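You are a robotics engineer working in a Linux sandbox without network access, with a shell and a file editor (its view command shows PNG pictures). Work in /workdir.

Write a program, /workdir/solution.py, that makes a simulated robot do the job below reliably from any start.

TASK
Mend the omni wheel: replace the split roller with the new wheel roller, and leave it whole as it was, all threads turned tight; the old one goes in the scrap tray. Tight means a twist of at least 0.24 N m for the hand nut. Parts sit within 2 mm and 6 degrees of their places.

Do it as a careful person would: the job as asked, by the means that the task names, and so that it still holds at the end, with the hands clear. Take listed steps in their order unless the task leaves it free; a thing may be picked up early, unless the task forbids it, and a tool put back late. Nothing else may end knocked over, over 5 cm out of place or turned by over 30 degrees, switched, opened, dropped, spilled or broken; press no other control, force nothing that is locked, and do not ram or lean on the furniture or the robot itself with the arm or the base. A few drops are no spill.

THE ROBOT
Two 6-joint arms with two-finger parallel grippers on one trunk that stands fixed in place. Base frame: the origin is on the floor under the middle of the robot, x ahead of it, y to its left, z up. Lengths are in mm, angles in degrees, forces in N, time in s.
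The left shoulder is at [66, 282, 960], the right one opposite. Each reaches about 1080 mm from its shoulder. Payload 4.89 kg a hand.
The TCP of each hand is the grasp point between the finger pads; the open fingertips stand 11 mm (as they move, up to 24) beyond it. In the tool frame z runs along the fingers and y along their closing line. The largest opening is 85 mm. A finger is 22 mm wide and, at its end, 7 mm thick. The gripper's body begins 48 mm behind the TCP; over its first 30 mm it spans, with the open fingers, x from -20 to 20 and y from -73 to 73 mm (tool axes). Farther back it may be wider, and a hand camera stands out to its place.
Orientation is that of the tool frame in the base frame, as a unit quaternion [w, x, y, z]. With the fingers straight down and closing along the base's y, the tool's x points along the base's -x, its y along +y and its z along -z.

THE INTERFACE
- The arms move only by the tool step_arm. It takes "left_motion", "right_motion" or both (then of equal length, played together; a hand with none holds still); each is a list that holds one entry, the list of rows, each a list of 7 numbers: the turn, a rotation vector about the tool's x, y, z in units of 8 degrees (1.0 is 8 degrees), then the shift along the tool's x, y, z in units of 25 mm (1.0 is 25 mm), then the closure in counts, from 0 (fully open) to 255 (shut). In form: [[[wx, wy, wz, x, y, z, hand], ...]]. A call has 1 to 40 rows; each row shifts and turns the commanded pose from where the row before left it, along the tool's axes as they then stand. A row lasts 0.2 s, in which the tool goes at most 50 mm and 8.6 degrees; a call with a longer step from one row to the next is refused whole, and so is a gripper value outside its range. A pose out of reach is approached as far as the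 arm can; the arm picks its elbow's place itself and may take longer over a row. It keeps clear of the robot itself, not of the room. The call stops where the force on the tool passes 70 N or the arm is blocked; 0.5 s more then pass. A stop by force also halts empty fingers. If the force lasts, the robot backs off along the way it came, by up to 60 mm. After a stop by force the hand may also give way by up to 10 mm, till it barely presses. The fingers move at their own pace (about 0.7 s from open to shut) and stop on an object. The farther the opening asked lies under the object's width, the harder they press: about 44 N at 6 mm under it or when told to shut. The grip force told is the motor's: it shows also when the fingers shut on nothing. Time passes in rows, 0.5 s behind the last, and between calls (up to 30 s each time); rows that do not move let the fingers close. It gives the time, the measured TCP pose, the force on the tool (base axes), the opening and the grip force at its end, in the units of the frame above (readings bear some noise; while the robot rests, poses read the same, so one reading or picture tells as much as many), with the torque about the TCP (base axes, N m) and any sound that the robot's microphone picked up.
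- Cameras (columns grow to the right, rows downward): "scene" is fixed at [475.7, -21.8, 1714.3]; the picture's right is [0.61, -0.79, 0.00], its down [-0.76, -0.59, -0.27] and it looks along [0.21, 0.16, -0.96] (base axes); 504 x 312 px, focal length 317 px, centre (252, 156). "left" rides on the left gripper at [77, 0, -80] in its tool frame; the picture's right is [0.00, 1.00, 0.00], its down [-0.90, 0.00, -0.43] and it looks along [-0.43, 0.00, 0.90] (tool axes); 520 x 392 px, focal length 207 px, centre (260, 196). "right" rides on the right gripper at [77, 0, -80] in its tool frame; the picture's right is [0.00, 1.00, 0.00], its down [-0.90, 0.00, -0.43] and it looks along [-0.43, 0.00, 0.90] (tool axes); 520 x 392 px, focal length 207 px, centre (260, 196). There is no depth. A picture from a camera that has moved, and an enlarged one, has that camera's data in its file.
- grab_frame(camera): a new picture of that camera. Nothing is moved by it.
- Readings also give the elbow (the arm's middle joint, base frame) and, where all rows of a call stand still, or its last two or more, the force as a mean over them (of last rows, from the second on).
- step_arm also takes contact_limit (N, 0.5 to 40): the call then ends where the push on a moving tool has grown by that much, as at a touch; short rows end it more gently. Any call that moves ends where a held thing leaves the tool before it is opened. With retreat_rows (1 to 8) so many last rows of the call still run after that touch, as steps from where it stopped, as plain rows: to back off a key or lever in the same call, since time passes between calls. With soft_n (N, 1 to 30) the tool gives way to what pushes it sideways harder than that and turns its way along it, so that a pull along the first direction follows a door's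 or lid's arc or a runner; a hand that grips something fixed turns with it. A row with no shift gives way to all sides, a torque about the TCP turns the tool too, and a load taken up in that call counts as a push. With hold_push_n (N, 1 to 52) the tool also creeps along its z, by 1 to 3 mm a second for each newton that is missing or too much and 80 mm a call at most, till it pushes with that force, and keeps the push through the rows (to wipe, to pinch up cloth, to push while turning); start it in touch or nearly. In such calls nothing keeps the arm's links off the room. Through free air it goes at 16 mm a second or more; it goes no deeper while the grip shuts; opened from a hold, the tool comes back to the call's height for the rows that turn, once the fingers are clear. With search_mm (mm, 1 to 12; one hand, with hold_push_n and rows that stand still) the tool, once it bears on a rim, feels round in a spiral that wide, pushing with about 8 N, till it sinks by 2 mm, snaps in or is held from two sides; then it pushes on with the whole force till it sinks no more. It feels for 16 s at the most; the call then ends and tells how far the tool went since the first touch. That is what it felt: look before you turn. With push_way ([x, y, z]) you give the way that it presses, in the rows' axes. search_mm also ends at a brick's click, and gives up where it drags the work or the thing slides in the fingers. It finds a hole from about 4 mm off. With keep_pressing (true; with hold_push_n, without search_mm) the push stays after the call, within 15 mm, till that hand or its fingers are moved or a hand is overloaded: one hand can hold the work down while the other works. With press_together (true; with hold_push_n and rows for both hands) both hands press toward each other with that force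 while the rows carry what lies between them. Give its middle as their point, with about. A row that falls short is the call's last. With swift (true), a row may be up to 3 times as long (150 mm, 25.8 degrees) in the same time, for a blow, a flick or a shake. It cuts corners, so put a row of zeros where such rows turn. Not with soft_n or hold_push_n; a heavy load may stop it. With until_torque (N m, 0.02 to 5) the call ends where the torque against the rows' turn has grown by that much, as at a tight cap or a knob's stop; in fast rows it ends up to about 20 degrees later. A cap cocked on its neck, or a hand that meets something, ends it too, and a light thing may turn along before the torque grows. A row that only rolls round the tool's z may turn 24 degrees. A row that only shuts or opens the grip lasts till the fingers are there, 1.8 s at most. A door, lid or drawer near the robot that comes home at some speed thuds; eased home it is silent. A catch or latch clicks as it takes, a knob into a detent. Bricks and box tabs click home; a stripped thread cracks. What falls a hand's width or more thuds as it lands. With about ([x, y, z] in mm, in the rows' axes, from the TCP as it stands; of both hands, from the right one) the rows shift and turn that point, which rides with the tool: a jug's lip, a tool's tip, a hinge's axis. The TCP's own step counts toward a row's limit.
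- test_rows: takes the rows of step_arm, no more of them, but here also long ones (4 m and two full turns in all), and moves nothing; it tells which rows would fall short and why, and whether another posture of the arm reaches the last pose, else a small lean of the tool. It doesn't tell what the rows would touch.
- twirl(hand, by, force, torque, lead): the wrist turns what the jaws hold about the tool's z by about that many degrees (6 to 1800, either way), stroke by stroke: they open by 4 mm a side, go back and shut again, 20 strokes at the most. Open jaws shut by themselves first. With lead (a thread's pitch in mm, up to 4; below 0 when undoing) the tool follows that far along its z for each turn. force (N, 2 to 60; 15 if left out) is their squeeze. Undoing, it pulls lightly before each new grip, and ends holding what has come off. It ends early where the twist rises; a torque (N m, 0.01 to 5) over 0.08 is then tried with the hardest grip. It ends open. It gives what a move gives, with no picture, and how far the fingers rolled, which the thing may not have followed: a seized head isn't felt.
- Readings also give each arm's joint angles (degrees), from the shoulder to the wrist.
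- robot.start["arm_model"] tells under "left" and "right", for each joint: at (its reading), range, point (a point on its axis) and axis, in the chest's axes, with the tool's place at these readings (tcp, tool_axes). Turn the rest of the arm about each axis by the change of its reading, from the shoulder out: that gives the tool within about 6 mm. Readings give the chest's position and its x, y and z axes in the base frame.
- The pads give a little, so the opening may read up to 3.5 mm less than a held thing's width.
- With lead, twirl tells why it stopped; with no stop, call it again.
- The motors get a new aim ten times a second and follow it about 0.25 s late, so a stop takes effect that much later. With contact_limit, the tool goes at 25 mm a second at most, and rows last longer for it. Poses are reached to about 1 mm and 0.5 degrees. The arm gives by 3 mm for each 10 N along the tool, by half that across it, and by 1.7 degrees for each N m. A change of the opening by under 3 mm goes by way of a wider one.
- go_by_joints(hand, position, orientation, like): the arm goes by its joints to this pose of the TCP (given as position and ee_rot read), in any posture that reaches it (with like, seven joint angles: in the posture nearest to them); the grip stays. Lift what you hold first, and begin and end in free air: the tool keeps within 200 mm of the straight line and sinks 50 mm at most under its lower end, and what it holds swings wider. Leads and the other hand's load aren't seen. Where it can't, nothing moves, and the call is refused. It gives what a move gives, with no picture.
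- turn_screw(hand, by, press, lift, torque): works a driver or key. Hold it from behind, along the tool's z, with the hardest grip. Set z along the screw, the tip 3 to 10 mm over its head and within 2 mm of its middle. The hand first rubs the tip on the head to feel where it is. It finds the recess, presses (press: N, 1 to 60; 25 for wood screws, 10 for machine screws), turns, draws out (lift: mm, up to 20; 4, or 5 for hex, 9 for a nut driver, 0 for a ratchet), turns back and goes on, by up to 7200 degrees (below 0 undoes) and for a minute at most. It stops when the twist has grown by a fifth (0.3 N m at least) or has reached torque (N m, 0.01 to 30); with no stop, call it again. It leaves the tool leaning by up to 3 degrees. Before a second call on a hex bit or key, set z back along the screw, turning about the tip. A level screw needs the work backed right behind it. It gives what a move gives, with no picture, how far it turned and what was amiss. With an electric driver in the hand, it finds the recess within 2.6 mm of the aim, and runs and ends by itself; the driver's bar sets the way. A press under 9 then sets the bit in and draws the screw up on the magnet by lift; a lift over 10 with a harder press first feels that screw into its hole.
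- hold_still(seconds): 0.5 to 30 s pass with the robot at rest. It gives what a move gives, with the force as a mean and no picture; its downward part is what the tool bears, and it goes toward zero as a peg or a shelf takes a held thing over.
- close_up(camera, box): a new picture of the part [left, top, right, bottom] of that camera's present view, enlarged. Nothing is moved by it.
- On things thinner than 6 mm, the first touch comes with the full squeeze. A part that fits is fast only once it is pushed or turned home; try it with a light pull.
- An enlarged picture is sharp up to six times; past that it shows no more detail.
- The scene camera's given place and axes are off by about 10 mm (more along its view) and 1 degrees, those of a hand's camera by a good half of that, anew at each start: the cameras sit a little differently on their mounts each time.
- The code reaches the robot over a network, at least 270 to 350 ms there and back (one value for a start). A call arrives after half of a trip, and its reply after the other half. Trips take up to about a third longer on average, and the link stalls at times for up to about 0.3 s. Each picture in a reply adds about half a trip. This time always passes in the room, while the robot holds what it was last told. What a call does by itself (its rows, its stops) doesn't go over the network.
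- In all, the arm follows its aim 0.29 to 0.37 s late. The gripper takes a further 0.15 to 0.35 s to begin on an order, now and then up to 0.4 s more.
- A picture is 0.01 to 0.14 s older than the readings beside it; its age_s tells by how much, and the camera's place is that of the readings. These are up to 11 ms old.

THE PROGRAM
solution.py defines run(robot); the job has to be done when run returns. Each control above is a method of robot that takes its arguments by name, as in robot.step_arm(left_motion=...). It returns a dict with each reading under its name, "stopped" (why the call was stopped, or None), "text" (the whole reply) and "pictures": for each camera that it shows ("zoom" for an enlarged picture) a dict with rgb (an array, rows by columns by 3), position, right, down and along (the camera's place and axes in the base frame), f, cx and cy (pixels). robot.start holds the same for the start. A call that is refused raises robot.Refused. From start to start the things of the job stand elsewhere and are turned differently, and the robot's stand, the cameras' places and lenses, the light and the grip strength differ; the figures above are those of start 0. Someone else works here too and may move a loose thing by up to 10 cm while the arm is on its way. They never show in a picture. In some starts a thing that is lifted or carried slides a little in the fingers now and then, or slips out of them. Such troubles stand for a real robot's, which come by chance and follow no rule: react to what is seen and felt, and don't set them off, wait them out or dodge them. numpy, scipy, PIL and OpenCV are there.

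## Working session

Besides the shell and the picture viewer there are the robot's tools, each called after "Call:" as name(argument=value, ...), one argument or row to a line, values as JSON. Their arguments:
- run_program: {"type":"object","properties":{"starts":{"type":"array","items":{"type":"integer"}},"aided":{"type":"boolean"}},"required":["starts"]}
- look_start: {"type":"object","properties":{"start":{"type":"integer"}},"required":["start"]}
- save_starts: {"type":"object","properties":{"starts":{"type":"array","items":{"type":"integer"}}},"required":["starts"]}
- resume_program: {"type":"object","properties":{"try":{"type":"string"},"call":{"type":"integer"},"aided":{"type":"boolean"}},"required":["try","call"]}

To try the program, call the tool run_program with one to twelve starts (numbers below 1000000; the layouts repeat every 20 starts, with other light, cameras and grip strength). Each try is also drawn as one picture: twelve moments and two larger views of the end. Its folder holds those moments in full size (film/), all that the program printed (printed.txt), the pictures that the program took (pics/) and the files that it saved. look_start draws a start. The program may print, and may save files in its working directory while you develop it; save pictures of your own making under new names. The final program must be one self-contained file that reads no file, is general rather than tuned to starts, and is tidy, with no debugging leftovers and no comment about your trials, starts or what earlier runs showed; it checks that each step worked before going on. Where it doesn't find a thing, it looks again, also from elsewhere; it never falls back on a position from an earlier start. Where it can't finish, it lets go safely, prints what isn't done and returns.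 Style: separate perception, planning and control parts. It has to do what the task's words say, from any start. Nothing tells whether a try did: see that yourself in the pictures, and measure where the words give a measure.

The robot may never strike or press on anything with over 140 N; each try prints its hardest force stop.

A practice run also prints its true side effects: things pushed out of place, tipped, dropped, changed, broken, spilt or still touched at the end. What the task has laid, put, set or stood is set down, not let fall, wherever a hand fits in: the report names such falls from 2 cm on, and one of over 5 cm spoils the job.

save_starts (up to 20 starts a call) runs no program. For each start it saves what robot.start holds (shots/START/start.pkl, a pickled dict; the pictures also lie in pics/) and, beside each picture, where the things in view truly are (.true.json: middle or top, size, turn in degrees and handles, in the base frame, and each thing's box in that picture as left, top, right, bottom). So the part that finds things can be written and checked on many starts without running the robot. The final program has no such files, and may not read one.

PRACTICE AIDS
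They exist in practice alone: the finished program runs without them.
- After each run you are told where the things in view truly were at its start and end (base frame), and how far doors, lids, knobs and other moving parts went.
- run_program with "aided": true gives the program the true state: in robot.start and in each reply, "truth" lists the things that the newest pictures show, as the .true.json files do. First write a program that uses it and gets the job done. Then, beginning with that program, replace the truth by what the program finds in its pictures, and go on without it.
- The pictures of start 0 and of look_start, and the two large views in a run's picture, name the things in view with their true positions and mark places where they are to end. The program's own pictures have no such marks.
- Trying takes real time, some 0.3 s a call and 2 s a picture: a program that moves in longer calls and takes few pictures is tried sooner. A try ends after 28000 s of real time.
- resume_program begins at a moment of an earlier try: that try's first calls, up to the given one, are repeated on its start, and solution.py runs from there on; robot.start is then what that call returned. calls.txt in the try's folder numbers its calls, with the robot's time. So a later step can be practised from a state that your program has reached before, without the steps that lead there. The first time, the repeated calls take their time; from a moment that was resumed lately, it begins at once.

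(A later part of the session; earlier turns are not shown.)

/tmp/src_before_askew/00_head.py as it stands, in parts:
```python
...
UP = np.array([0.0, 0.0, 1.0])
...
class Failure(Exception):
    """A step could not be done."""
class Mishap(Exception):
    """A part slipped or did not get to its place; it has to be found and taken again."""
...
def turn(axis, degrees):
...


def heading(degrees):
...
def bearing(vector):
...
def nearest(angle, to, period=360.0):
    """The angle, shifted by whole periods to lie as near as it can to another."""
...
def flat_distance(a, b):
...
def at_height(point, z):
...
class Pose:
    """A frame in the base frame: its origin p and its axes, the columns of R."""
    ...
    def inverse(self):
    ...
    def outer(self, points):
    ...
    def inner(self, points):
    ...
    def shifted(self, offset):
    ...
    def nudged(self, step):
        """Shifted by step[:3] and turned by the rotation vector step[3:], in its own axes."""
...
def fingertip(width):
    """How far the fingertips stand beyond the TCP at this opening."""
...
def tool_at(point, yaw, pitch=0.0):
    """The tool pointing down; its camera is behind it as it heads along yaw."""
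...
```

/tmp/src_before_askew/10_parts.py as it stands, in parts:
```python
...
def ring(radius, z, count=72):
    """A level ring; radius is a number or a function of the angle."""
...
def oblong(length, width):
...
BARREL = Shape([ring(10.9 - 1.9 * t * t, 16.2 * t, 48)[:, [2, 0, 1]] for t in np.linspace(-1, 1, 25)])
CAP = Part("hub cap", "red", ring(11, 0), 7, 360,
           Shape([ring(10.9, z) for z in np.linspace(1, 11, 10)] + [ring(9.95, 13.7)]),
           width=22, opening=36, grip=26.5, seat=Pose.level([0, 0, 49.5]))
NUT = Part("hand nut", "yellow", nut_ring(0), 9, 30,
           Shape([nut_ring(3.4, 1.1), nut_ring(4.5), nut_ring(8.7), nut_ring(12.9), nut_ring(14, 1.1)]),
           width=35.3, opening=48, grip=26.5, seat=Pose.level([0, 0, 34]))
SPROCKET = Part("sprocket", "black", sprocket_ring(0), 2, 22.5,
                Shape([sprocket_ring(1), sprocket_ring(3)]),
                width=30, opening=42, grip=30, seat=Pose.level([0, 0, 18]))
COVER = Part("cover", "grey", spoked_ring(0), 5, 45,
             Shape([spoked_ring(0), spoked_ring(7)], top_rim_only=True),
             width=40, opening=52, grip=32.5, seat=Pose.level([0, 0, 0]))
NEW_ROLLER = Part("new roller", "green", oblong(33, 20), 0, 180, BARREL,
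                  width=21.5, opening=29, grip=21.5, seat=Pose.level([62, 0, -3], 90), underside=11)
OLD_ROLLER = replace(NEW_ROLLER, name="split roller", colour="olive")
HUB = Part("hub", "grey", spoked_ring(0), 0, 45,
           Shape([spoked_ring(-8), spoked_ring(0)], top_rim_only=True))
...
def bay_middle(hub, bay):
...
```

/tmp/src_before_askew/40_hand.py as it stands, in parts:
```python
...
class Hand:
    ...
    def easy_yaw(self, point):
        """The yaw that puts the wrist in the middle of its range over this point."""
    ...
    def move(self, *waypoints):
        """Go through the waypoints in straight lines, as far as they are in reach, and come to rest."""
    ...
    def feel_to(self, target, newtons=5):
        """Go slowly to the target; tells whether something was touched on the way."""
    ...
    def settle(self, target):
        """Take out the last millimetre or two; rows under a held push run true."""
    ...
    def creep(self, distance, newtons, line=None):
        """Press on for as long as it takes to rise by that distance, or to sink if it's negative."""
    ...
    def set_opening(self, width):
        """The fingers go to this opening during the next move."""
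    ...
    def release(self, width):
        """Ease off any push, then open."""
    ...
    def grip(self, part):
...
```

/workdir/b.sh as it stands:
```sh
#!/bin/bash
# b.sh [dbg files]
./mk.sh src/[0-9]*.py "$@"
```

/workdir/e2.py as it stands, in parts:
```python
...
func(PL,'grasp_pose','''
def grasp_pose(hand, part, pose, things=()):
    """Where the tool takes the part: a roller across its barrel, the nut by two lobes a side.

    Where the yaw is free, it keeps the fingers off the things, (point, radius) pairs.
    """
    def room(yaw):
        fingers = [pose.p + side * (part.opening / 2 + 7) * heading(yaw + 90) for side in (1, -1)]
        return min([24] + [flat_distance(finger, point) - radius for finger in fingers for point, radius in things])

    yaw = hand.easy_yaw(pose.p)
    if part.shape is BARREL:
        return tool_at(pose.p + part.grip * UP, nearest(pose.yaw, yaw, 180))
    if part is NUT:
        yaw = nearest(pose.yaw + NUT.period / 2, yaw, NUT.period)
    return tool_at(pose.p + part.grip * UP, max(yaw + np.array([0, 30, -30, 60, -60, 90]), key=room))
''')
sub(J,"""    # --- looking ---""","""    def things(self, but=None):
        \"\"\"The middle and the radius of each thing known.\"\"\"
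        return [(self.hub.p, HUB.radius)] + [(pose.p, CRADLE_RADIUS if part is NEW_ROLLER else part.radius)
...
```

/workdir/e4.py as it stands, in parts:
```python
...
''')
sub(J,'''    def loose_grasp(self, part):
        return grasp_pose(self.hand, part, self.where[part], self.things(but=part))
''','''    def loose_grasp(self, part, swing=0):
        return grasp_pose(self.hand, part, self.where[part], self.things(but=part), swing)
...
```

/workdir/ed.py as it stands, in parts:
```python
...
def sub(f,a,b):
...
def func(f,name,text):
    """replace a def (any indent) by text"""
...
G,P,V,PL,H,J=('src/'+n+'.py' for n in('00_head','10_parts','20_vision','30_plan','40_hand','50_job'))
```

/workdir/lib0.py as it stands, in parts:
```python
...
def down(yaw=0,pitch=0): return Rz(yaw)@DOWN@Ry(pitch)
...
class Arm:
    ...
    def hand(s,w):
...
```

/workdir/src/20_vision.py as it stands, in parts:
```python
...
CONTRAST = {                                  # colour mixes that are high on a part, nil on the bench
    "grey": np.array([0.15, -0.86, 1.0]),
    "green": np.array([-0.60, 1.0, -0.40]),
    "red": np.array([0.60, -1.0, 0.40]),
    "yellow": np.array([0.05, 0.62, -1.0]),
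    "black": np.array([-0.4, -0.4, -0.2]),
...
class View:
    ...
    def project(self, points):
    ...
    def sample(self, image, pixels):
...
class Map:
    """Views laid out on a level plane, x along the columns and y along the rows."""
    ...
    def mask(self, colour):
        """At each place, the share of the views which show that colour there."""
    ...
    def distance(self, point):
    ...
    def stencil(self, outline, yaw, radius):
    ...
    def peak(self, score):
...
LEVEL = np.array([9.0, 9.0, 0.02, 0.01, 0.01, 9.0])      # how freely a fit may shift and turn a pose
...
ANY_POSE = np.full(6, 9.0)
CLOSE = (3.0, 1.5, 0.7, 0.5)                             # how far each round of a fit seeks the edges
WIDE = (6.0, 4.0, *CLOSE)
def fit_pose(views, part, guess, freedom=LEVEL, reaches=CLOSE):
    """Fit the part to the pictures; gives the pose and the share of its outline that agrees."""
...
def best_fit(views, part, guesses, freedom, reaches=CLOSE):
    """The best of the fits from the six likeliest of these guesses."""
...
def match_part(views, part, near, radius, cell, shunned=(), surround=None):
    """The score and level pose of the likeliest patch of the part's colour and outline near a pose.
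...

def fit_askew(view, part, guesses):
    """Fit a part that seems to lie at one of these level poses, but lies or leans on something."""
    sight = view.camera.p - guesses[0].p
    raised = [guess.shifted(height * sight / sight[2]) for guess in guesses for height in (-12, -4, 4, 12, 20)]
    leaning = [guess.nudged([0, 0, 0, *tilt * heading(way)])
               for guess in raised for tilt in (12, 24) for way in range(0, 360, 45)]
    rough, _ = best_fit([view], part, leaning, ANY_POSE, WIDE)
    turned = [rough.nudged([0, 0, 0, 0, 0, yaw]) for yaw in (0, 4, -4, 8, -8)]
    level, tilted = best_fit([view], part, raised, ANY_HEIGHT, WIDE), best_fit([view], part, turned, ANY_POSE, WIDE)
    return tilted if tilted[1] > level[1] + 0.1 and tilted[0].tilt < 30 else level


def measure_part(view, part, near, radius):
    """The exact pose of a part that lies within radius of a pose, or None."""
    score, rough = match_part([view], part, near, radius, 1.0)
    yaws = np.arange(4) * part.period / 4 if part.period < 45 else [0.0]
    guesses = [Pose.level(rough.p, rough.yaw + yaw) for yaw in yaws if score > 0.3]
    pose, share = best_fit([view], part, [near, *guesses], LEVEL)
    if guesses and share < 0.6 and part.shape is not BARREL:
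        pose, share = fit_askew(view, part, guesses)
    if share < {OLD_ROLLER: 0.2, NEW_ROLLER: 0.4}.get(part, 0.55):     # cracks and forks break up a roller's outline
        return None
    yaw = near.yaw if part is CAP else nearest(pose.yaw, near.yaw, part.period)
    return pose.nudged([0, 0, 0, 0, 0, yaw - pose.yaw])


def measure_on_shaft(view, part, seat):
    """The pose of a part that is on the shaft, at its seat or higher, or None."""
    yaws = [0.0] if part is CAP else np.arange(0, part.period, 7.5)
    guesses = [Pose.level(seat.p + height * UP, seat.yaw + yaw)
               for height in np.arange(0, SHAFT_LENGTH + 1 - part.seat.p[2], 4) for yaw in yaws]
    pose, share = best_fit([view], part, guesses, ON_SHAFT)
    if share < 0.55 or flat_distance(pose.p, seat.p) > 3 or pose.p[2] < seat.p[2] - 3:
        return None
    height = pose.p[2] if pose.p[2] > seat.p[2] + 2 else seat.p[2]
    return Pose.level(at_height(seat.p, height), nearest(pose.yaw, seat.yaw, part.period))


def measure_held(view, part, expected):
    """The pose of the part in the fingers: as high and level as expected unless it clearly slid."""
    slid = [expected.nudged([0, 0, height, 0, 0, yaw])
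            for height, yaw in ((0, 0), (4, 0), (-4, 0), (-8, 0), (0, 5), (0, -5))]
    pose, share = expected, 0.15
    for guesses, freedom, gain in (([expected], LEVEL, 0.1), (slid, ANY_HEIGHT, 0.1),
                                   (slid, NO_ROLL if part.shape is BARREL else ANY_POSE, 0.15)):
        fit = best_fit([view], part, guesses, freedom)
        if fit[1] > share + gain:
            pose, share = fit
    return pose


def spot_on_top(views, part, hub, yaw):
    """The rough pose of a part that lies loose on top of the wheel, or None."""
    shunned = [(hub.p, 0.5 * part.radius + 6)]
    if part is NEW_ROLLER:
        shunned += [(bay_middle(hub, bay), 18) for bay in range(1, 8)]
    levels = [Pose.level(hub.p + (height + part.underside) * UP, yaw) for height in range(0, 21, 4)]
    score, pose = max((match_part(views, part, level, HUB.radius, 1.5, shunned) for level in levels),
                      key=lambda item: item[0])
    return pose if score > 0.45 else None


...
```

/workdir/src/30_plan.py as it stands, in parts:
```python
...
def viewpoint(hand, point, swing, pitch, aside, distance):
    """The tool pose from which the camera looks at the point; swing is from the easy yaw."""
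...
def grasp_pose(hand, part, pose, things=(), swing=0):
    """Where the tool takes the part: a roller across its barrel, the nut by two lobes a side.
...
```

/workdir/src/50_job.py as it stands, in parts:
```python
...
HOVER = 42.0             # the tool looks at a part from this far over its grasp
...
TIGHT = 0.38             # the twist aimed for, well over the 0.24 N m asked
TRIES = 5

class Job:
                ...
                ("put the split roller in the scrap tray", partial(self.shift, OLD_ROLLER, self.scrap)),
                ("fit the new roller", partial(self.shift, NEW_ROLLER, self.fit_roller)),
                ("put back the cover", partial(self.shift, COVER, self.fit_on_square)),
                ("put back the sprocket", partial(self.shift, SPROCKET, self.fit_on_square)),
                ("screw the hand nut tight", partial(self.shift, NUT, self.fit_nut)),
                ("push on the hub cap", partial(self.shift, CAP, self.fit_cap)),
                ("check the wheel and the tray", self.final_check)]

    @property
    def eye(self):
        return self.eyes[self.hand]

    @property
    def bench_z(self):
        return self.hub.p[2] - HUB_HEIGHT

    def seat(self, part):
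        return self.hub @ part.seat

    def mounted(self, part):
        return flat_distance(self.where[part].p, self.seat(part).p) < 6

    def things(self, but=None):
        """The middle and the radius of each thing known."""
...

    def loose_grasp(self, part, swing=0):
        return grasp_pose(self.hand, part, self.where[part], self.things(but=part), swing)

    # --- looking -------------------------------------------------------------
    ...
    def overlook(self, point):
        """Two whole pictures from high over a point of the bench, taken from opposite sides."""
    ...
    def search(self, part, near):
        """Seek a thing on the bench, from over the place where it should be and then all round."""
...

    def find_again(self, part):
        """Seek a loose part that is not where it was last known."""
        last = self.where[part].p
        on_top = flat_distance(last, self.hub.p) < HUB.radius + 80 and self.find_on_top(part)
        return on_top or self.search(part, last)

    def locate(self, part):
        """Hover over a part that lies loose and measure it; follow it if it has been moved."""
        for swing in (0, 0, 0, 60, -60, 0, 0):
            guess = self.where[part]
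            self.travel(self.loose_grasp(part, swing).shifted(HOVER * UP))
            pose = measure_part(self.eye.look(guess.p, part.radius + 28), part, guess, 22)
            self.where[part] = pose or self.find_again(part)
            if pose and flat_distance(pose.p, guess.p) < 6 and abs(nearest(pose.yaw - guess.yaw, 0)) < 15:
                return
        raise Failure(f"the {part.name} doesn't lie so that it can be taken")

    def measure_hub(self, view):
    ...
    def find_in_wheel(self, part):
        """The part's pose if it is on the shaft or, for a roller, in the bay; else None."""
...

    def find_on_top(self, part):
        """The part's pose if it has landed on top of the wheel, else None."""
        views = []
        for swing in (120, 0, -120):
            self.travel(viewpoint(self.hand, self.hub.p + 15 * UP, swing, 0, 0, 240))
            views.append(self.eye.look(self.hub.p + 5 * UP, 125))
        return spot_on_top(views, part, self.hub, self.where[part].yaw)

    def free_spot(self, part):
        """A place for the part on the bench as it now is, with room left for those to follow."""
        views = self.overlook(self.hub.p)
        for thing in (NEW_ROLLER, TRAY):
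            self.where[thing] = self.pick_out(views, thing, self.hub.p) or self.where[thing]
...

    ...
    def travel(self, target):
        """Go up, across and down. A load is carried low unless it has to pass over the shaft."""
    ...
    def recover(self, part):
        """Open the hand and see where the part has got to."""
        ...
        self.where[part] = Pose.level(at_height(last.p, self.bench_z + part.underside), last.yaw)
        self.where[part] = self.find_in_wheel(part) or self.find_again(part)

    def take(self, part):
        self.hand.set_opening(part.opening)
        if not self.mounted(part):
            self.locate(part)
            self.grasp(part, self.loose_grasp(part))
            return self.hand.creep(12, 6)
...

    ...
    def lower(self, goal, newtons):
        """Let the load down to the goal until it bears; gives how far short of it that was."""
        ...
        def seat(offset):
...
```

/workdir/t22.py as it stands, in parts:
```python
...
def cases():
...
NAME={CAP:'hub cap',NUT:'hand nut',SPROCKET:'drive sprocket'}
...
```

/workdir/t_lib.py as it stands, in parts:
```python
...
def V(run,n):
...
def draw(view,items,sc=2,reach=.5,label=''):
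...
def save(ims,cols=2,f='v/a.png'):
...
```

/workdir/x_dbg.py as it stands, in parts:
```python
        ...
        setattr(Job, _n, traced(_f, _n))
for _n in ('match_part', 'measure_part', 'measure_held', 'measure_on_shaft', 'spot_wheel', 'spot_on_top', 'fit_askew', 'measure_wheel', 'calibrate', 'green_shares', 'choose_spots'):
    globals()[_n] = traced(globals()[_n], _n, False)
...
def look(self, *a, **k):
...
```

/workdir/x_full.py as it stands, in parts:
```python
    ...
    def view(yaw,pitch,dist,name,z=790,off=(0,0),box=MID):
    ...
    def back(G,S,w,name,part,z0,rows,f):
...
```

View /workdir/v/a.png

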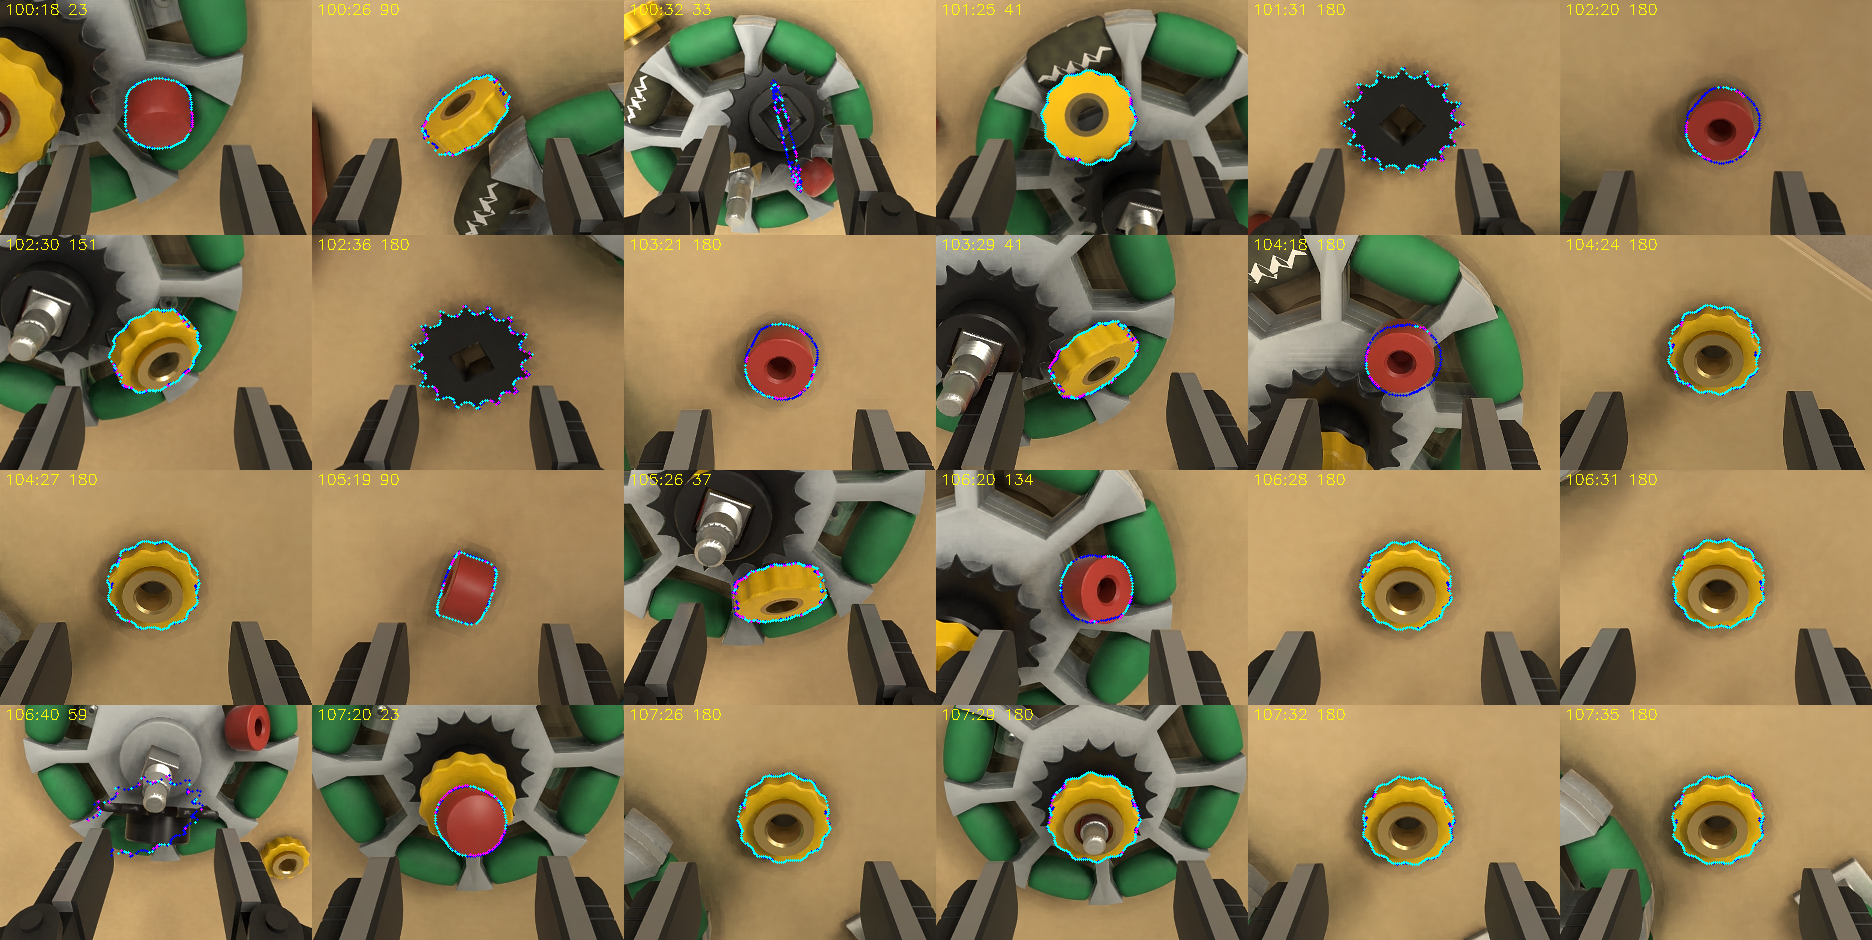

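```bash
cd /workdir && cat > t23.py <<'E'
exec(open('t22.py').read().split("def measure_tumbled")[0])
def measure_tumbled(views, part, rough):
    levels = [rough.shifted(height * UP) for height in range(-12, 25, 4)]
    sc, level = max((match_part(views, part, near, 20, 1.0) for near in levels), key=lambda item: item[0])
    middle = Pose.level(level.p + part.waist * UP, level.yaw)
    tilts = (15, 30, 45) if part in (SPROCKET, COVER) else (20, 42, 66, 90)
    leans = [np.zeros(3)] + [tilt * heading(way) for tilt in tilts for way in range(0, 360, 30)]
    guesses = [middle.nudged([0, 0, height, *lean]).nudged([0, 0, -part.waist, 0, 0, 0])
               for height in (-8, -4, 0, 4, 8) for lean in leans]
    pose, s0 = best_fit(views, part, guesses, ANY_POSE, WIDE)
    turned = [pose.nudged([0, 0, 0, 0, 0, yaw]) for yaw in (0, 4, -4, 8, -8, 12)]
    pose, share = best_fit(views, part, turned, ANY_POSE, WIDE)
    return pose, share, middle, sc
def face(view, part, pose):
    def strength(r):
        top = ring(r, part.shape.rings[..., 2].max(), 24)
        return np.median(view.sample(view.rgb, view.project(pose.outer(top))[None]) @ CONTRAST[part.colour])
    a,b={CAP:(2.5,7.5),NUT:(10.3,14.8),SPROCKET:(10,20)}[part]
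    facing=pose.inner(view.camera.p); 
    return round(facing[2]/np.linalg.norm(facing),2), round(float(strength(a)/strength(b)),2)
if __name__=='__main__':
  ims=[]
  for run,part,n,tilt in cases():
    vs=[V(run,n),V(run,n+1)]
    t=[t for t in vs[0].truth if t['name']==NAME[part]][0]; c=np.array(t['centre'])
    rough=Pose.level(c+[4,-5,0]-7*UP-3*UP,0)
    t0=time.time(); pose,share,mid,sc=measure_tumbled(vs,part,rough)
    print(run,n,part.name,'true tilt',tilt,'fit',round(pose.tilt),'share',round(share,2),'d',(pose.outer([0,0,part.waist])-c).round(1),[face(v,part,pose) for v in vs],round(time.time()-t0,1))
    ims.append(draw(vs[0],[(part,pose)],.6,label=f'{run[-3:]}:{n} {tilt}'))
  save(ims,6)
E
python t23.py | sed 's/np.float64//g'
```

```text
030_start100 18 hub cap true tilt 23 fit 22 share 0.88 d [-0.2  0.2 -0.8] [((0.66), 1.01), ((0.83), 1.0)] 2.0
030_start100 26 hand nut true tilt 90 fit 91 share 0.79 d [-2.1 -0.7  0.2] [((0.41), 0.98), ((0.33), 1.08)] 1.7
030_start100 32 sprocket true tilt 33 fit 29 share 0.23 d [ 8.2 -1.3 -3.8] [((0.76), 1.22), ((0.51), 0.68)] 1.5
030_start101 25 hand nut true tilt 41 fit 41 share 0.9 d [-1.3 -0.1  1.9] [((0.97), 1.03), ((0.78), 0.97)] 1.7
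030_start101 31 sprocket true tilt 180 fit 1 share 0.7 d [ 0.2 -0.2  5.8] [((0.88), 1.01), ((0.89), 0.92)] 1.5
030_start102 20 hub cap true tilt 180 fit 32 share 0.32 d [0.  0.8 4.5] [((0.75), 0.76), ((1.0), 0.34)] 1.7
030_start102 30 hand nut true tilt 151 fit 30 share 0.74 d [-0.7 -0.9 -0.9] [((0.69), 0.28), ((0.56), 0.49)] 1.6
030_start102 36 sprocket true tilt 180 fit 1 share 0.74 d [0.3 0.4 6.2] [((0.86), 0.99), ((0.86), 0.95)] 1.4
030_start103 21 hub cap true tilt 180 fit 16 share 0.34 d [-0.1 -0.3  3.5] [((0.8), 0.6), ((0.96), 0.35)] 1.6
030_start103 29 hand nut true tilt 41 fit 43 share 0.75 d [1.8 0.6 2.2] [((0.41), 0.91), ((0.38), 1.03)] 1.6
030_start104 18 hub cap true tilt 180 fit 1 share 0.53 d [-0.3 -0.1  2.8] [((0.89), 0.43), ((0.88), 0.32)] 1.8
030_start104 24 hand nut true tilt 180 fit 1 share 0.87 d [-0.2 -0.3 -1.7] [((0.89), 0.22), ((0.9), 0.28)] 1.9
030_start104 27 hand nut true tilt 180 fit 1 share 0.89 d [-0.2 -0.3 -1.9] [((0.88), 0.22), ((0.9), 0.28)] 1.8
030_start105 19 hub cap true tilt 90 fit 92 share 0.73 d [-0.2 -0.4  0.4] [((-0.15), 0.99), ((-0.46), 1.05)] 1.8
030_start105 26 hand nut true tilt 37 fit 39 share 0.69 d [ 1.5 -0.5  2.4] [((0.39), 0.99), ((0.59), 0.98)] 2.2
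030_start106 20 hub cap true tilt 134 fit 46 share 0.41 d [ 0.5  0.7 -0.2] [((0.77), 0.45), ((0.3), 0.89)] 1.5
030_start106 28 hand nut true tilt 180 fit 1 share 0.83 d [ 0.3 -0.  -1.7] [((0.9), 0.21), ((0.89), 0.22)] 2.1
030_start106 31 hand nut true tilt 180 fit 0 share 0.94 d [ 0.1 -0.2 -1.5] [((0.9), 0.21), ((0.89), 0.2)] 2.3
030_start106 40 sprocket true tilt 59 fit 28 share 0.25 d [-1.6 -5.  -2.4] [((0.62), 0.87), ((0.6), 0.53)] 1.6
030_start107 20 hub cap true tilt 23 fit 22 share 0.75 d [-0.2  0.1 -1. ] [((0.94), 0.99), ((0.7), 0.89)] 1.6
030_start107 26 hand nut true tilt 180 fit 1 share 0.89 d [-0.4  0.5 -1.6] [((0.89), 0.2), ((0.89), 0.26)] 2.4
030_start107 29 hand nut true tilt 180 fit 0 share 0.86 d [-0.5  0.3 -1.7] [((0.89), 0.19), ((0.9), 0.19)] 1.8
030_start107 32 hand nut true tilt 180 fit 1 share 0.89 d [ 0.2  0.5 -1.2] [((0.88), 0.2), ((0.89), 0.27)] 1.6
030_start107 35 hand nut true tilt 180 fit 1 share 0.85 d [ 0.  -0.2 -1.3] [((0.89), 0.2), ((0.89), 0.26)] 2.0
```

```bash
cd /workdir && cat > t24.py <<'E'
exec(open('t23.py').read().split("if __name__")[0])
import copy
def flat(view):
    v=copy.copy(view); v.rgb=view.rgb*160/(view.rgb.mean(-1,keepdims=True)+15); return v
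ims=[]
for run,part,n,tilt in cases():
    if part is SPROCKET: continue
    vs=[V(run,n),V(run,n+1)]
    t=[t for t in vs[0].truth if t['name']==NAME[part]][0]; c=np.array(t['centre'])
    rough=Pose.level(c+[4,-5,0]-7*UP-3*UP,0)
    t0=time.time(); pose,share,mid,sc=measure_tumbled([flat(v) for v in vs],part,rough)
    print(run,n,part.name,'true tilt',tilt,'fit',round(pose.tilt),'share',round(share,2),'d',(pose.outer([0,0,part.waist])-c).round(1),[face(v,part,pose) for v in vs],round(time.time()-t0,1))
E
python t24.py | sed 's/np.float64//g'
```

```text
030_start100 18 hub cap true tilt 23 fit 21 share 0.79 d [-0.1  0.1 -0.8] [((0.67), 1.02), ((0.84), 1.01)] 2.4
030_start100 26 hand nut true tilt 90 fit 89 share 0.72 d [-1.4 -0.6  0. ] [((-0.31), 1.07), ((-0.23), 1.15)] 2.9
030_start101 25 hand nut true tilt 41 fit 38 share 0.51 d [-1.4 -0.2  2.3] [((0.97), 1.02), ((0.82), 0.99)] 2.9
030_start102 20 hub cap true tilt 180 fit 3 share 0.51 d [0.4 0.2 2.4] [((0.91), 0.39), ((0.89), 0.34)] 2.6
030_start102 30 hand nut true tilt 151 fit 28 share 0.55 d [-0.7 -0.5 -1.1] [((0.7), 0.33), ((0.58), 0.48)] 2.8
030_start103 21 hub cap true tilt 180 fit 2 share 0.51 d [ 0.2 -0.8  2.4] [((0.89), 0.43), ((0.88), 0.36)] 2.6
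030_start103 29 hand nut true tilt 41 fit 39 share 0.62 d [1.8 0.5 1.9] [((0.45), 1.04), ((0.44), 1.06)] 2.9
030_start104 18 hub cap true tilt 180 fit 12 share 0.46 d [-0.5 -0.1  3.2] [((0.78), 0.62), ((0.86), 0.35)] 2.6
030_start104 24 hand nut true tilt 180 fit 1 share 0.79 d [-0.2 -0.2 -1.8] [((0.89), 0.22), ((0.9), 0.28)] 2.5
030_start104 27 hand nut true tilt 180 fit 1 share 0.83 d [-0.2 -0.2 -2. ] [((0.88), 0.22), ((0.9), 0.28)] 2.6
030_start105 19 hub cap true tilt 90 fit 92 share 0.74 d [-0.2 -0.4  0.3] [((-0.14), 0.98), ((-0.45), 1.06)] 2.5
030_start105 26 hand nut true tilt 37 fit 36 share 0.63 d [ 1.8 -0.5  2.2] [((0.43), 1.06), ((0.61), 1.01)] 2.7
030_start106 20 hub cap true tilt 134 fit 45 share 0.47 d [ 0.7  0.8 -0.3] [((0.79), 0.45), ((0.32), 0.88)] 2.4
030_start106 28 hand nut true tilt 180 fit 1 share 0.76 d [ 0.4 -0.1 -2. ] [((0.9), 0.21), ((0.9), 0.21)] 2.6
030_start106 31 hand nut true tilt 180 fit 0 share 0.86 d [ 0.1 -0.2 -1.7] [((0.89), 0.21), ((0.89), 0.2)] 2.6
030_start107 20 hub cap true tilt 23 fit 20 share 0.65 d [-0.3 -0.  -0.8] [((0.93), 1.01), ((0.72), 0.89)] 2.4
030_start107 26 hand nut true tilt 180 fit 1 share 0.86 d [-0.4  0.5 -1.6] [((0.89), 0.2), ((0.88), 0.27)] 2.5
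030_start107 29 hand nut true tilt 180 fit 3 share 0.65 d [-0.9  0.2 -1.7] [((0.9), 0.19), ((0.91), 0.2)] 2.9
030_start107 32 hand nut true tilt 180 fit 1 share 0.81 d [ 0.2  0.5 -1.2] [((0.88), 0.2), ((0.89), 0.27)] 2.5
030_start107 35 hand nut true tilt 180 fit 1 share 0.82 d [ 0.  -0.3 -1.3] [((0.89), 0.2), ((0.89), 0.26)] 2.4
```

```bash
cd /workdir && cat > t25.py <<'E'
exec(open('t23.py').read().split("if __name__")[0])
ims=[]
for run,n in (('030_start102',20),('030_start103',21),('030_start104',18)):
    vs=[V(run,n),V(run,n+1)]
    t=[t for t in vs[0].truth if t['name']=='hub cap'][0]; c=np.array(t['centre'])
    g=Pose(c+7.4*UP,turn('x',180))
    pose,share=fit_pose(vs,CAP,g,ANY_POSE,CLOSE); print(pose.tilt,share,pose.outer([0,0,7.35])-c)
    pose2,share=fit_pose(vs,CAP,g,ANY_POSE,WIDE); print(' wide',pose2.tilt,share,pose2.outer([0,0,7.35])-c)
    im=draw(vs[0],[(CAP,pose)],3); ims.append(im[300:900,480:1080])
for run,n in (('030_start102',20),('030_start103',21),('030_start104',18)):
    v=V(run,n); im=(v.rgb@CONTRAST['red']); im=np.clip(im*2+60,0,255).astype(np.uint8); im=cv2.resize(im,None,fx=3,fy=3)[300:900,480:1080]; ims.append(np.dstack([im]*3))
save(ims,3)
E
python t25.py
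```

```text
179.69978481949 0.625 [0.21 0.26 1.11]
 wide 156.98215419498922 0.24175824175824176 [1.19 1.04 2.79]
179.6892450563712 0.657608695652174 [ 0.13 -0.73  1.11]
 wide 179.6889376406159 0.6739130434782609 [ 0.13 -0.74  1.1 ]
179.66771104820998 0.6630434782608695 [-0.29 -0.03  1.25]
 wide 179.66738265040166 0.6684782608695652 [-0.29 -0.03  1.26]
```

View /workdir/v/a.png

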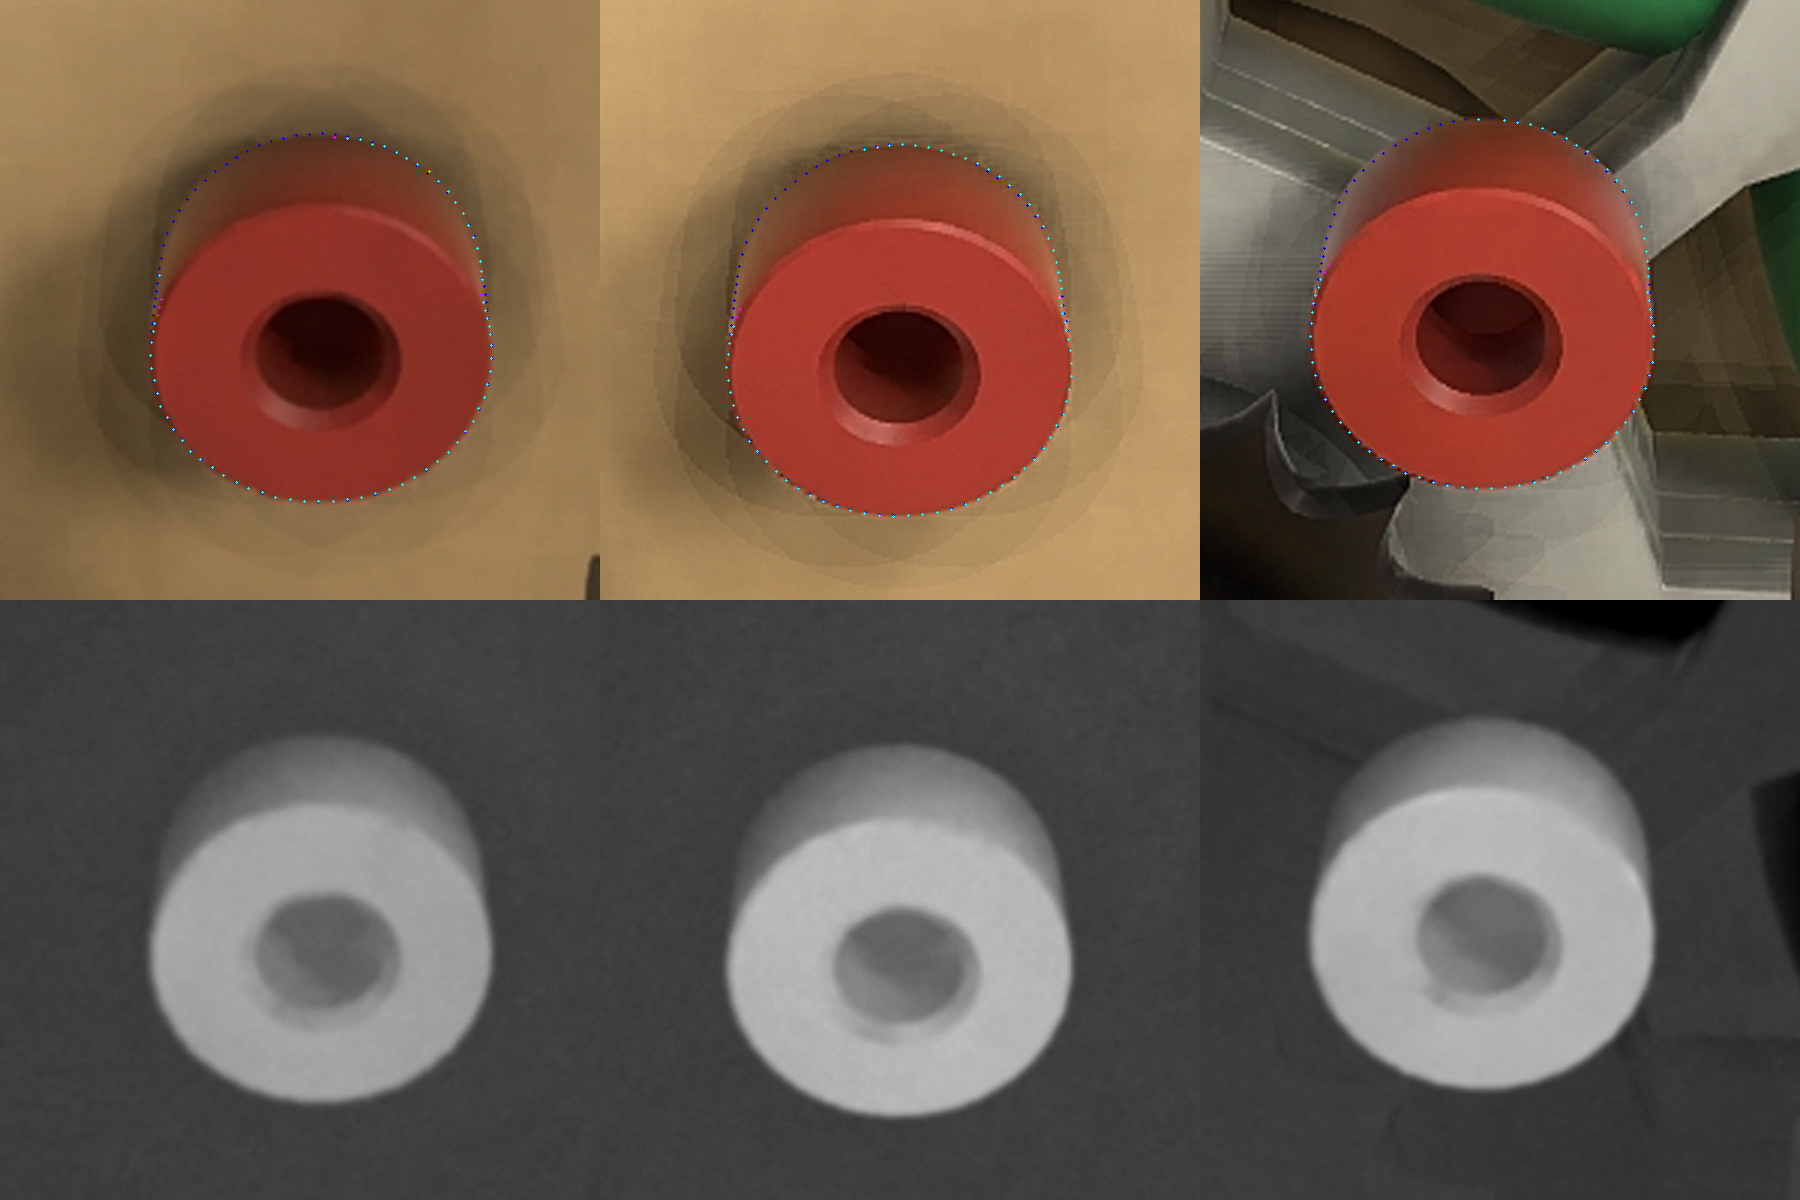

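```bash
cd /workdir && cat > e6.py <<'E'
from ed import *
import re
# ---- geometry / parts
sub(P,'''    @property
    def radius(self):
        return float(np.linalg.norm(self.footprint[:, :2], axis=1).max())
''','''    @property
    def radius(self):
        return float(np.linalg.norm(self.footprint[:, :2], axis=1).max())

    def tipped(self, pose, lean):
        """The pose, turned by a rotation vector about the middle of the part's waist."""
        return pose.nudged([0, 0, self.waist, *lean]).nudged([0, 0, -self.waist, 0, 0, 0])
''')
# ---- vision
s=open(V).read()
a=s.index('def fit_askew'); b=s.index('def measure_part')
open(V,'w').write(s[:a]+s[b:])
func(V,'measure_part','''def measure_part(view, part, near, radius):
    """The exact pose of a part that lies upright within radius of a pose, or None."""
    score, rough = match_part([view], part, near, radius, 1.0)
    yaws = np.arange(4) * part.period / 4 if part.period < 45 else [0.0]
    guesses = [Pose.level(rough.p, rough.yaw + yaw) for yaw in yaws if score > 0.3]
    pose, share = best_fit([view], part, [near, *guesses], LEVEL)
    needed = {OLD_ROLLER: 0.2, NEW_ROLLER: 0.4}.get(part, 0.55)     # cracks and forks break up an outline
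    if share < needed:
        return None
    yaw = near.yaw if part is CAP else nearest(pose.yaw, near.yaw, part.period)
    return pose.nudged([0, 0, 0, 0, 0, yaw - pose.yaw])


def measure_fallen(views, part, rough, bench_z):
    """The pose of a part that lies any way up near a level pose, or None."""
    _, level = match_at_heights(views, part, rough, range(-12, 25, 4), 25)
    tilts = range(0, 181, 20) if part in (CAP, NUT) else range(0, 50, 12)
    guesses = [part.tipped(level.shifted(height * UP), tilt * heading(way)) for height in (-8, -4, 0, 4, 8)
               for tilt in tilts for way in (range(0, 360, 30) if tilt % 180 else [0])]
    reaches = CLOSE if part is CAP else WIDE
    pose, _ = best_fit(views, part, guesses, ANY_POSE, reaches)
    turned = [pose.nudged([0, 0, 0, 0, 0, yaw]) for yaw in (0, 4, -4, 8, -8, 12)]
    pose, share = best_fit(views, part, turned, ANY_POSE, reaches)
    if share < 0.35:
        return None
    return part.tipped(pose, [180, 0, 0]) if other_way_up(views, part, pose, bench_z) else pose


def other_way_up(views, part, pose, bench_z):
    """The outline hardly tells top from bottom. But the cap's underside has a dark bore, the nut's
    a brass collar, and a sprocket that lies on its boss has its teeth up off the bench."""
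    if part not in (CAP, NUT):
        return part is SPROCKET and pose.tilt < 10 and 8 < pose.p[2] - bench_z < 16
    sights = [pose.inner(view.camera.p) for view in views]
    best = np.argmax([abs(sight[2]) / np.linalg.norm(sight) for sight in sights])
    view, sees_top = views[best], sights[best][2] > 0
    face = part.shape.rings[-1 if sees_top else 0, 0, 2]
    mark, plain = (np.median(view.sample(view.rgb, view.project(pose.outer(ring(radius, face)))[None])
                             @ CONTRAST[part.colour]) for radius in ((2.5, 7.5) if part is CAP else (10.3, 14.8)))
    return sees_top == (mark < 0.72 * plain)
''')
sub(V,'''def measure_part(view, part, near, radius):''','''def match_at_heights(views, part, near, heights, radius, shunned=()):
    """The best match at any of these heights over a pose; views from several sides tell them apart."""
    return max((match_part(views, part, near.shifted(height * UP), radius, 1.5, shunned) for height in heights),
               key=lambda item: item[0])


def measure_part(view, part, near, radius):''')
func(V,'spot_on_top','''def spot_on_top(views, part, hub, yaw):
    """The rough pose of a part that lies loose on top of the wheel, or None."""
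    shunned = {COVER: [(hub.p, 40)], NEW_ROLLER: [(bay_middle(hub, bay), 18) for bay in range(1, 8)]}
    heights = np.arange(0, max(21, part.seat.p[2] + 7), 4) + part.underside
    score, pose = match_at_heights(views, part, Pose.level(hub.p, yaw), heights, HUB.radius, shunned.get(part, ()))
    return pose if score > 0.45 else None
''')
# ---- planning
func(PL,'grasp_pose','''def grasp_pose(hand, part, pose, things=()):
    """Where the tool takes the part: a roller across its barrel, the nut by two lobes a side.

    Where the yaw is free, it keeps the fingers off the things, (point, radius) pairs.
    """
    def room(yaw):
        fingers = [pose.p + side * (part.opening / 2 + 7) * heading(yaw + 90) for side in (1, -1)]
        return min([24] + [flat_distance(finger, point) - radius for finger in fingers for point, radius in things])

    yaw = hand.easy_yaw(pose.p)
    if part is NUT:
        yaw = nearest(pose.yaw + NUT.period / 2, yaw, NUT.period)
    if part.shape is BARREL:
        yaw = nearest(pose.yaw, yaw, 180)
    else:
        yaw = max(yaw + np.array([0, 30, -30, 60, -60, 90]), key=room)
    return tool_at(pose.p + part.grip * UP, yaw)
''')
open(PL,'a').write('''

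def choose_lane(views, hand, wheel):
    """A place on the bench, with the yaw along which the tool has room to lean far forward and back."""
    chart = Map(views, wheel, 600, 5.0)
    bare, lanes = chart.mask("bench") > 0.4, []
    room = np.minimum(ndimage.distance_transform_edt(bare) * chart.cell / 95, 1)
    for yaw in hand.easy_yaw(wheel) + np.array([0, 25, -25, 50, -50, 75]):
        clear = chart.share(bare, chart.stencil(oblong(480, 150) + [90, 0, 0], yaw, 340))
        awkward = (chart.distance(hand.base) < 420) | (chart.distance(hand.base - 240 * heading(yaw)) > 820)
        score, point = chart.peak(clear + room - awkward)
        lanes.append((score, Pose.level(point, yaw)))
    return max(lanes, key=lambda item: item[0])[1]


def plan_roll(hand, part, pose, lane):
    """How to turn a fallen part toward upright: the part as the fingers take it, and the tool's poses
    as it takes it and as it sets it down in the lane.

    The fingers close across the slope and then lean forward. That isn't enough for a part that lies
    upside down: it is first moved to the lane, where they can take it leaning back.
    """
    pinched = part if part is COVER else replace(part, width=2 * part.radius - 1, opening=2 * part.radius + 12)
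    middle = pose.outer([0, 0, 16 if part is COVER else part.waist])
    if pose.tilt < 165:
        easy = hand.easy_yaw(middle)
        yaw = easy + np.clip(nearest(bearing(-pose.R[:, 2]) - easy, 0), -165, 165)
        first, last = 0, min(pose.tilt, 65)
    else:
        yaw = lane.yaw
        first, last = (-40, 65) if flat_distance(middle, lane.p) < 40 else (0, 0)
    tip = at_height(middle, max(middle[2] - 4.5, lane.p[2] + 2))
    pick = tool_at(tip, yaw, first).nudged([first / 4, 0, -fingertip(pinched.width), 0, 0, 0])
    place = tool_at(lane.p, lane.yaw, last).nudged([*-pick.inner(middle), 0, 0, 0])
    return pinched, pick, place
''')
# ---- job
sub(J,'''    def loose_grasp(self, part, swing=0):
        return grasp_pose(self.hand, part, self.where[part], self.things(but=part), swing)
''','''    def loose_grasp(self, part):
        return grasp_pose(self.hand, part, self.where[part], self.things(but=part))
''')
func(J,'find_again','''    def views_round(self, point, distance, radius):
        views = []
        for swing in (120, 0, -120):
            self.travel(viewpoint(self.hand, point, swing, 0, 0, distance))
            views.append(self.eye.look(point, radius))
        return views

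    def find_again(self, part):
        """Seek a loose part that is not where it was last known, on top of the wheel or on the bench."""
        last, on_top = self.where[part], None
        if flat_distance(last.p, self.hub.p) < HUB.radius + 80:
            on_top = spot_on_top(self.views_round(self.hub.p + 15 * UP, 240, 125), part, self.hub, last.yaw)
        return on_top or self.search(part, last.p)

    def find_fallen(self, part):
        """Seek a part that has fallen, and see which way up it lies."""
        rough = self.find_again(part)
        if part.shape is BARREL:
            return rough
        views = self.views_round(rough.p + 10 * UP, 215, part.radius + 50)
        return measure_fallen(views, part, rough, self.bench_z) or rough
''')
func(J,'locate','''    def locate(self, part):
        """Hover over a part that lies loose and measure it; follow it if it has been moved."""
        for _ in range(4):
            guess = self.where[part]
            self.travel(self.loose_grasp(part).shifted(HOVER * UP))
            pose = measure_part(self.eye.look(guess.p, part.radius + 28), part, guess, 22)
            self.where[part] = pose or self.find_again(part)
            if pose and flat_distance(pose.p, guess.p) < 6 and abs(nearest(pose.yaw - guess.yaw, 0)) < 15:
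                return
        raise Mishap(f"the {part.name} doesn't lie so that it can be taken")
''')
s=open(J).read()
a=s.index('    def find_on_top'); b=s.index('    def free_spot')
open(J,'w').write(s[:a]+s[b:])
sub(J,'self.where[part] = self.find_in_wheel(part) or self.find_again(part)','''self.where[part] = self.find_in_wheel(part) or self.find_fallen(part)

    def set_upright(self, part):
        """Roll over a part that has come to lie aslant, on its side or upside down."""
        lane = choose_lane(self.overlook(self.hub.p), self.hand, at_height(self.hub.p, self.bench_z))
        for _ in range(TRIES):
            pinched, pick, place = plan_roll(self.hand, part, self.where[part], lane)
            self.hand.set_opening(pinched.opening)
            self.close_on(pinched, pick)
            self.hand.creep(12, 6)
            self.travel(place.shifted(55 * UP))
            self.lower(place, 3)
            self.hand.release(pinched.opening)
            self.hand.move(self.hand.pose.nudged([0, 0, -40, 0, 0, 0]).shifted(15 * UP))
            self.where[part] = lane
            self.where[part] = self.find_fallen(part)
            if self.where[part].tilt < ASLANT:
                return
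        raise Failure(f"the {part.name} can't be set upright")''')
sub(J,'''    def take(self, part):
        self.hand.set_opening(part.opening)
''','''    def take(self, part):
        if self.where[part].tilt > ASLANT:
            self.set_upright(part)
        self.hand.set_opening(part.opening)
''')
func(J,'grasp','''    def close_on(self, part, pose):
        self.travel(pose.shifted(HOVER * UP))
        if self.hand.feel_to(pose.shifted(UP)) and self.hand.pose.p[2] > pose.p[2] + 3:
            raise Mishap(f"something is in the way of the {part.name}")
        self.hand.settle(pose)
        self.hand.grip(part)

    def grasp(self, part, pose):
        self.close_on(part, pose)
        self.held = self.hand.pose.inverse() @ self.where[part]
''')
sub(J,'TRIES = 5','ASLANT = 7.0             # a part that leans more than this is first set upright\nTRIES = 5')
E
python e6.py && sed -i "s/'fit_askew'/'measure_fallen', 'other_way_up', 'choose_lane', 'plan_roll'/" x_dbg.py && ./b.sh && python lint.py && cat > t26.py <<'E'
exec(open('t22.py').read().split("def measure_tumbled")[0])
for run,part,n,tilt in cases():
    vs=[V(run,n),V(run,n+1)]
    t=[t for t in vs[0].truth if t['name']==NAME[part]][0]; c=np.array(t['centre'])
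    rough=Pose.level(c+[4,-5,0]-7*UP-3*UP,0)
    t0=time.time(); pose=measure_fallen(vs,part,rough,740)
    print(run,n,part.name,'true tilt',tilt,'fit',pose and (round(pose.tilt),(pose.outer([0,0,t['size'][2]/2])-c).round(1)),round(time.time()-t0,1))
E
python t26.py
```

```text
1523 solution.py
undefined set()
unused {'__init__', '__matmul__', '_'}
no such attr set()
longest line 118
030_start100 18 hub cap true tilt 23 fit (22, array([-0. ,  0.1, -0.4])) 2.8
030_start100 26 hand nut true tilt 90 fit (91, array([ 0.4, -0.1,  0.2])) 3.8
030_start100 32 sprocket true tilt 33 fit None 2.1
030_start101 25 hand nut true tilt 41 fit (41, array([ 0.4, -0.4, -0.1])) 2.9
030_start101 31 sprocket true tilt 180 fit (179, array([ 0.1, -0.2, -0.2])) 2.0
030_start102 20 hub cap true tilt 180 fit (180, array([0.2, 0.2, 1. ])) 2.1
030_start102 30 hand nut true tilt 151 fit (150, array([-0.2, -0.4,  0.3])) 3.6
030_start102 36 sprocket true tilt 180 fit (179, array([0.2, 0.3, 0.2])) 1.6
030_start103 21 hub cap true tilt 180 fit (180, array([ 0.1, -0.7,  1. ])) 2.2
030_start103 29 hand nut true tilt 41 fit (43, array([ 0.6, -0.1,  0.8])) 2.8
030_start104 18 hub cap true tilt 180 fit (180, array([-0.3, -0. ,  1.1])) 3.0
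030_start104 24 hand nut true tilt 180 fit (179, array([-0.2, -0.3, -0.3])) 2.6
030_start104 27 hand nut true tilt 180 fit (179, array([-0.2, -0.3,  0.1])) 2.3
030_start105 19 hub cap true tilt 90 fit (92, array([0. , 0. , 0.4])) 2.4
030_start105 26 hand nut true tilt 37 fit (39, array([ 0.2, -0.4,  0.8])) 3.2
030_start106 20 hub cap true tilt 134 fit (135, array([0. , 0.2, 0.2])) 2.3
030_start106 28 hand nut true tilt 180 fit (179, array([ 0.3, -0. , -0.3])) 3.3
030_start106 31 hand nut true tilt 180 fit (180, array([ 0.1, -0.2, -0.1])) 3.8
030_start106 40 sprocket true tilt 59 fit None 2.4
030_start107 20 hub cap true tilt 23 fit (23, array([-1.1, -0. , -0.5])) 2.9
030_start107 26 hand nut true tilt 180 fit (180, array([-0.3,  0.5, -0.2])) 3.0
030_start107 29 hand nut true tilt 180 fit (180, array([-0.5,  0.2, -0.3])) 3.6
030_start107 32 hand nut true tilt 180 fit (179, array([0.2, 0.5, 0.2])) 3.5
030_start107 35 hand nut true tilt 180 fit (179, array([ 0. , -0.3,  0.1])) 3.6
```

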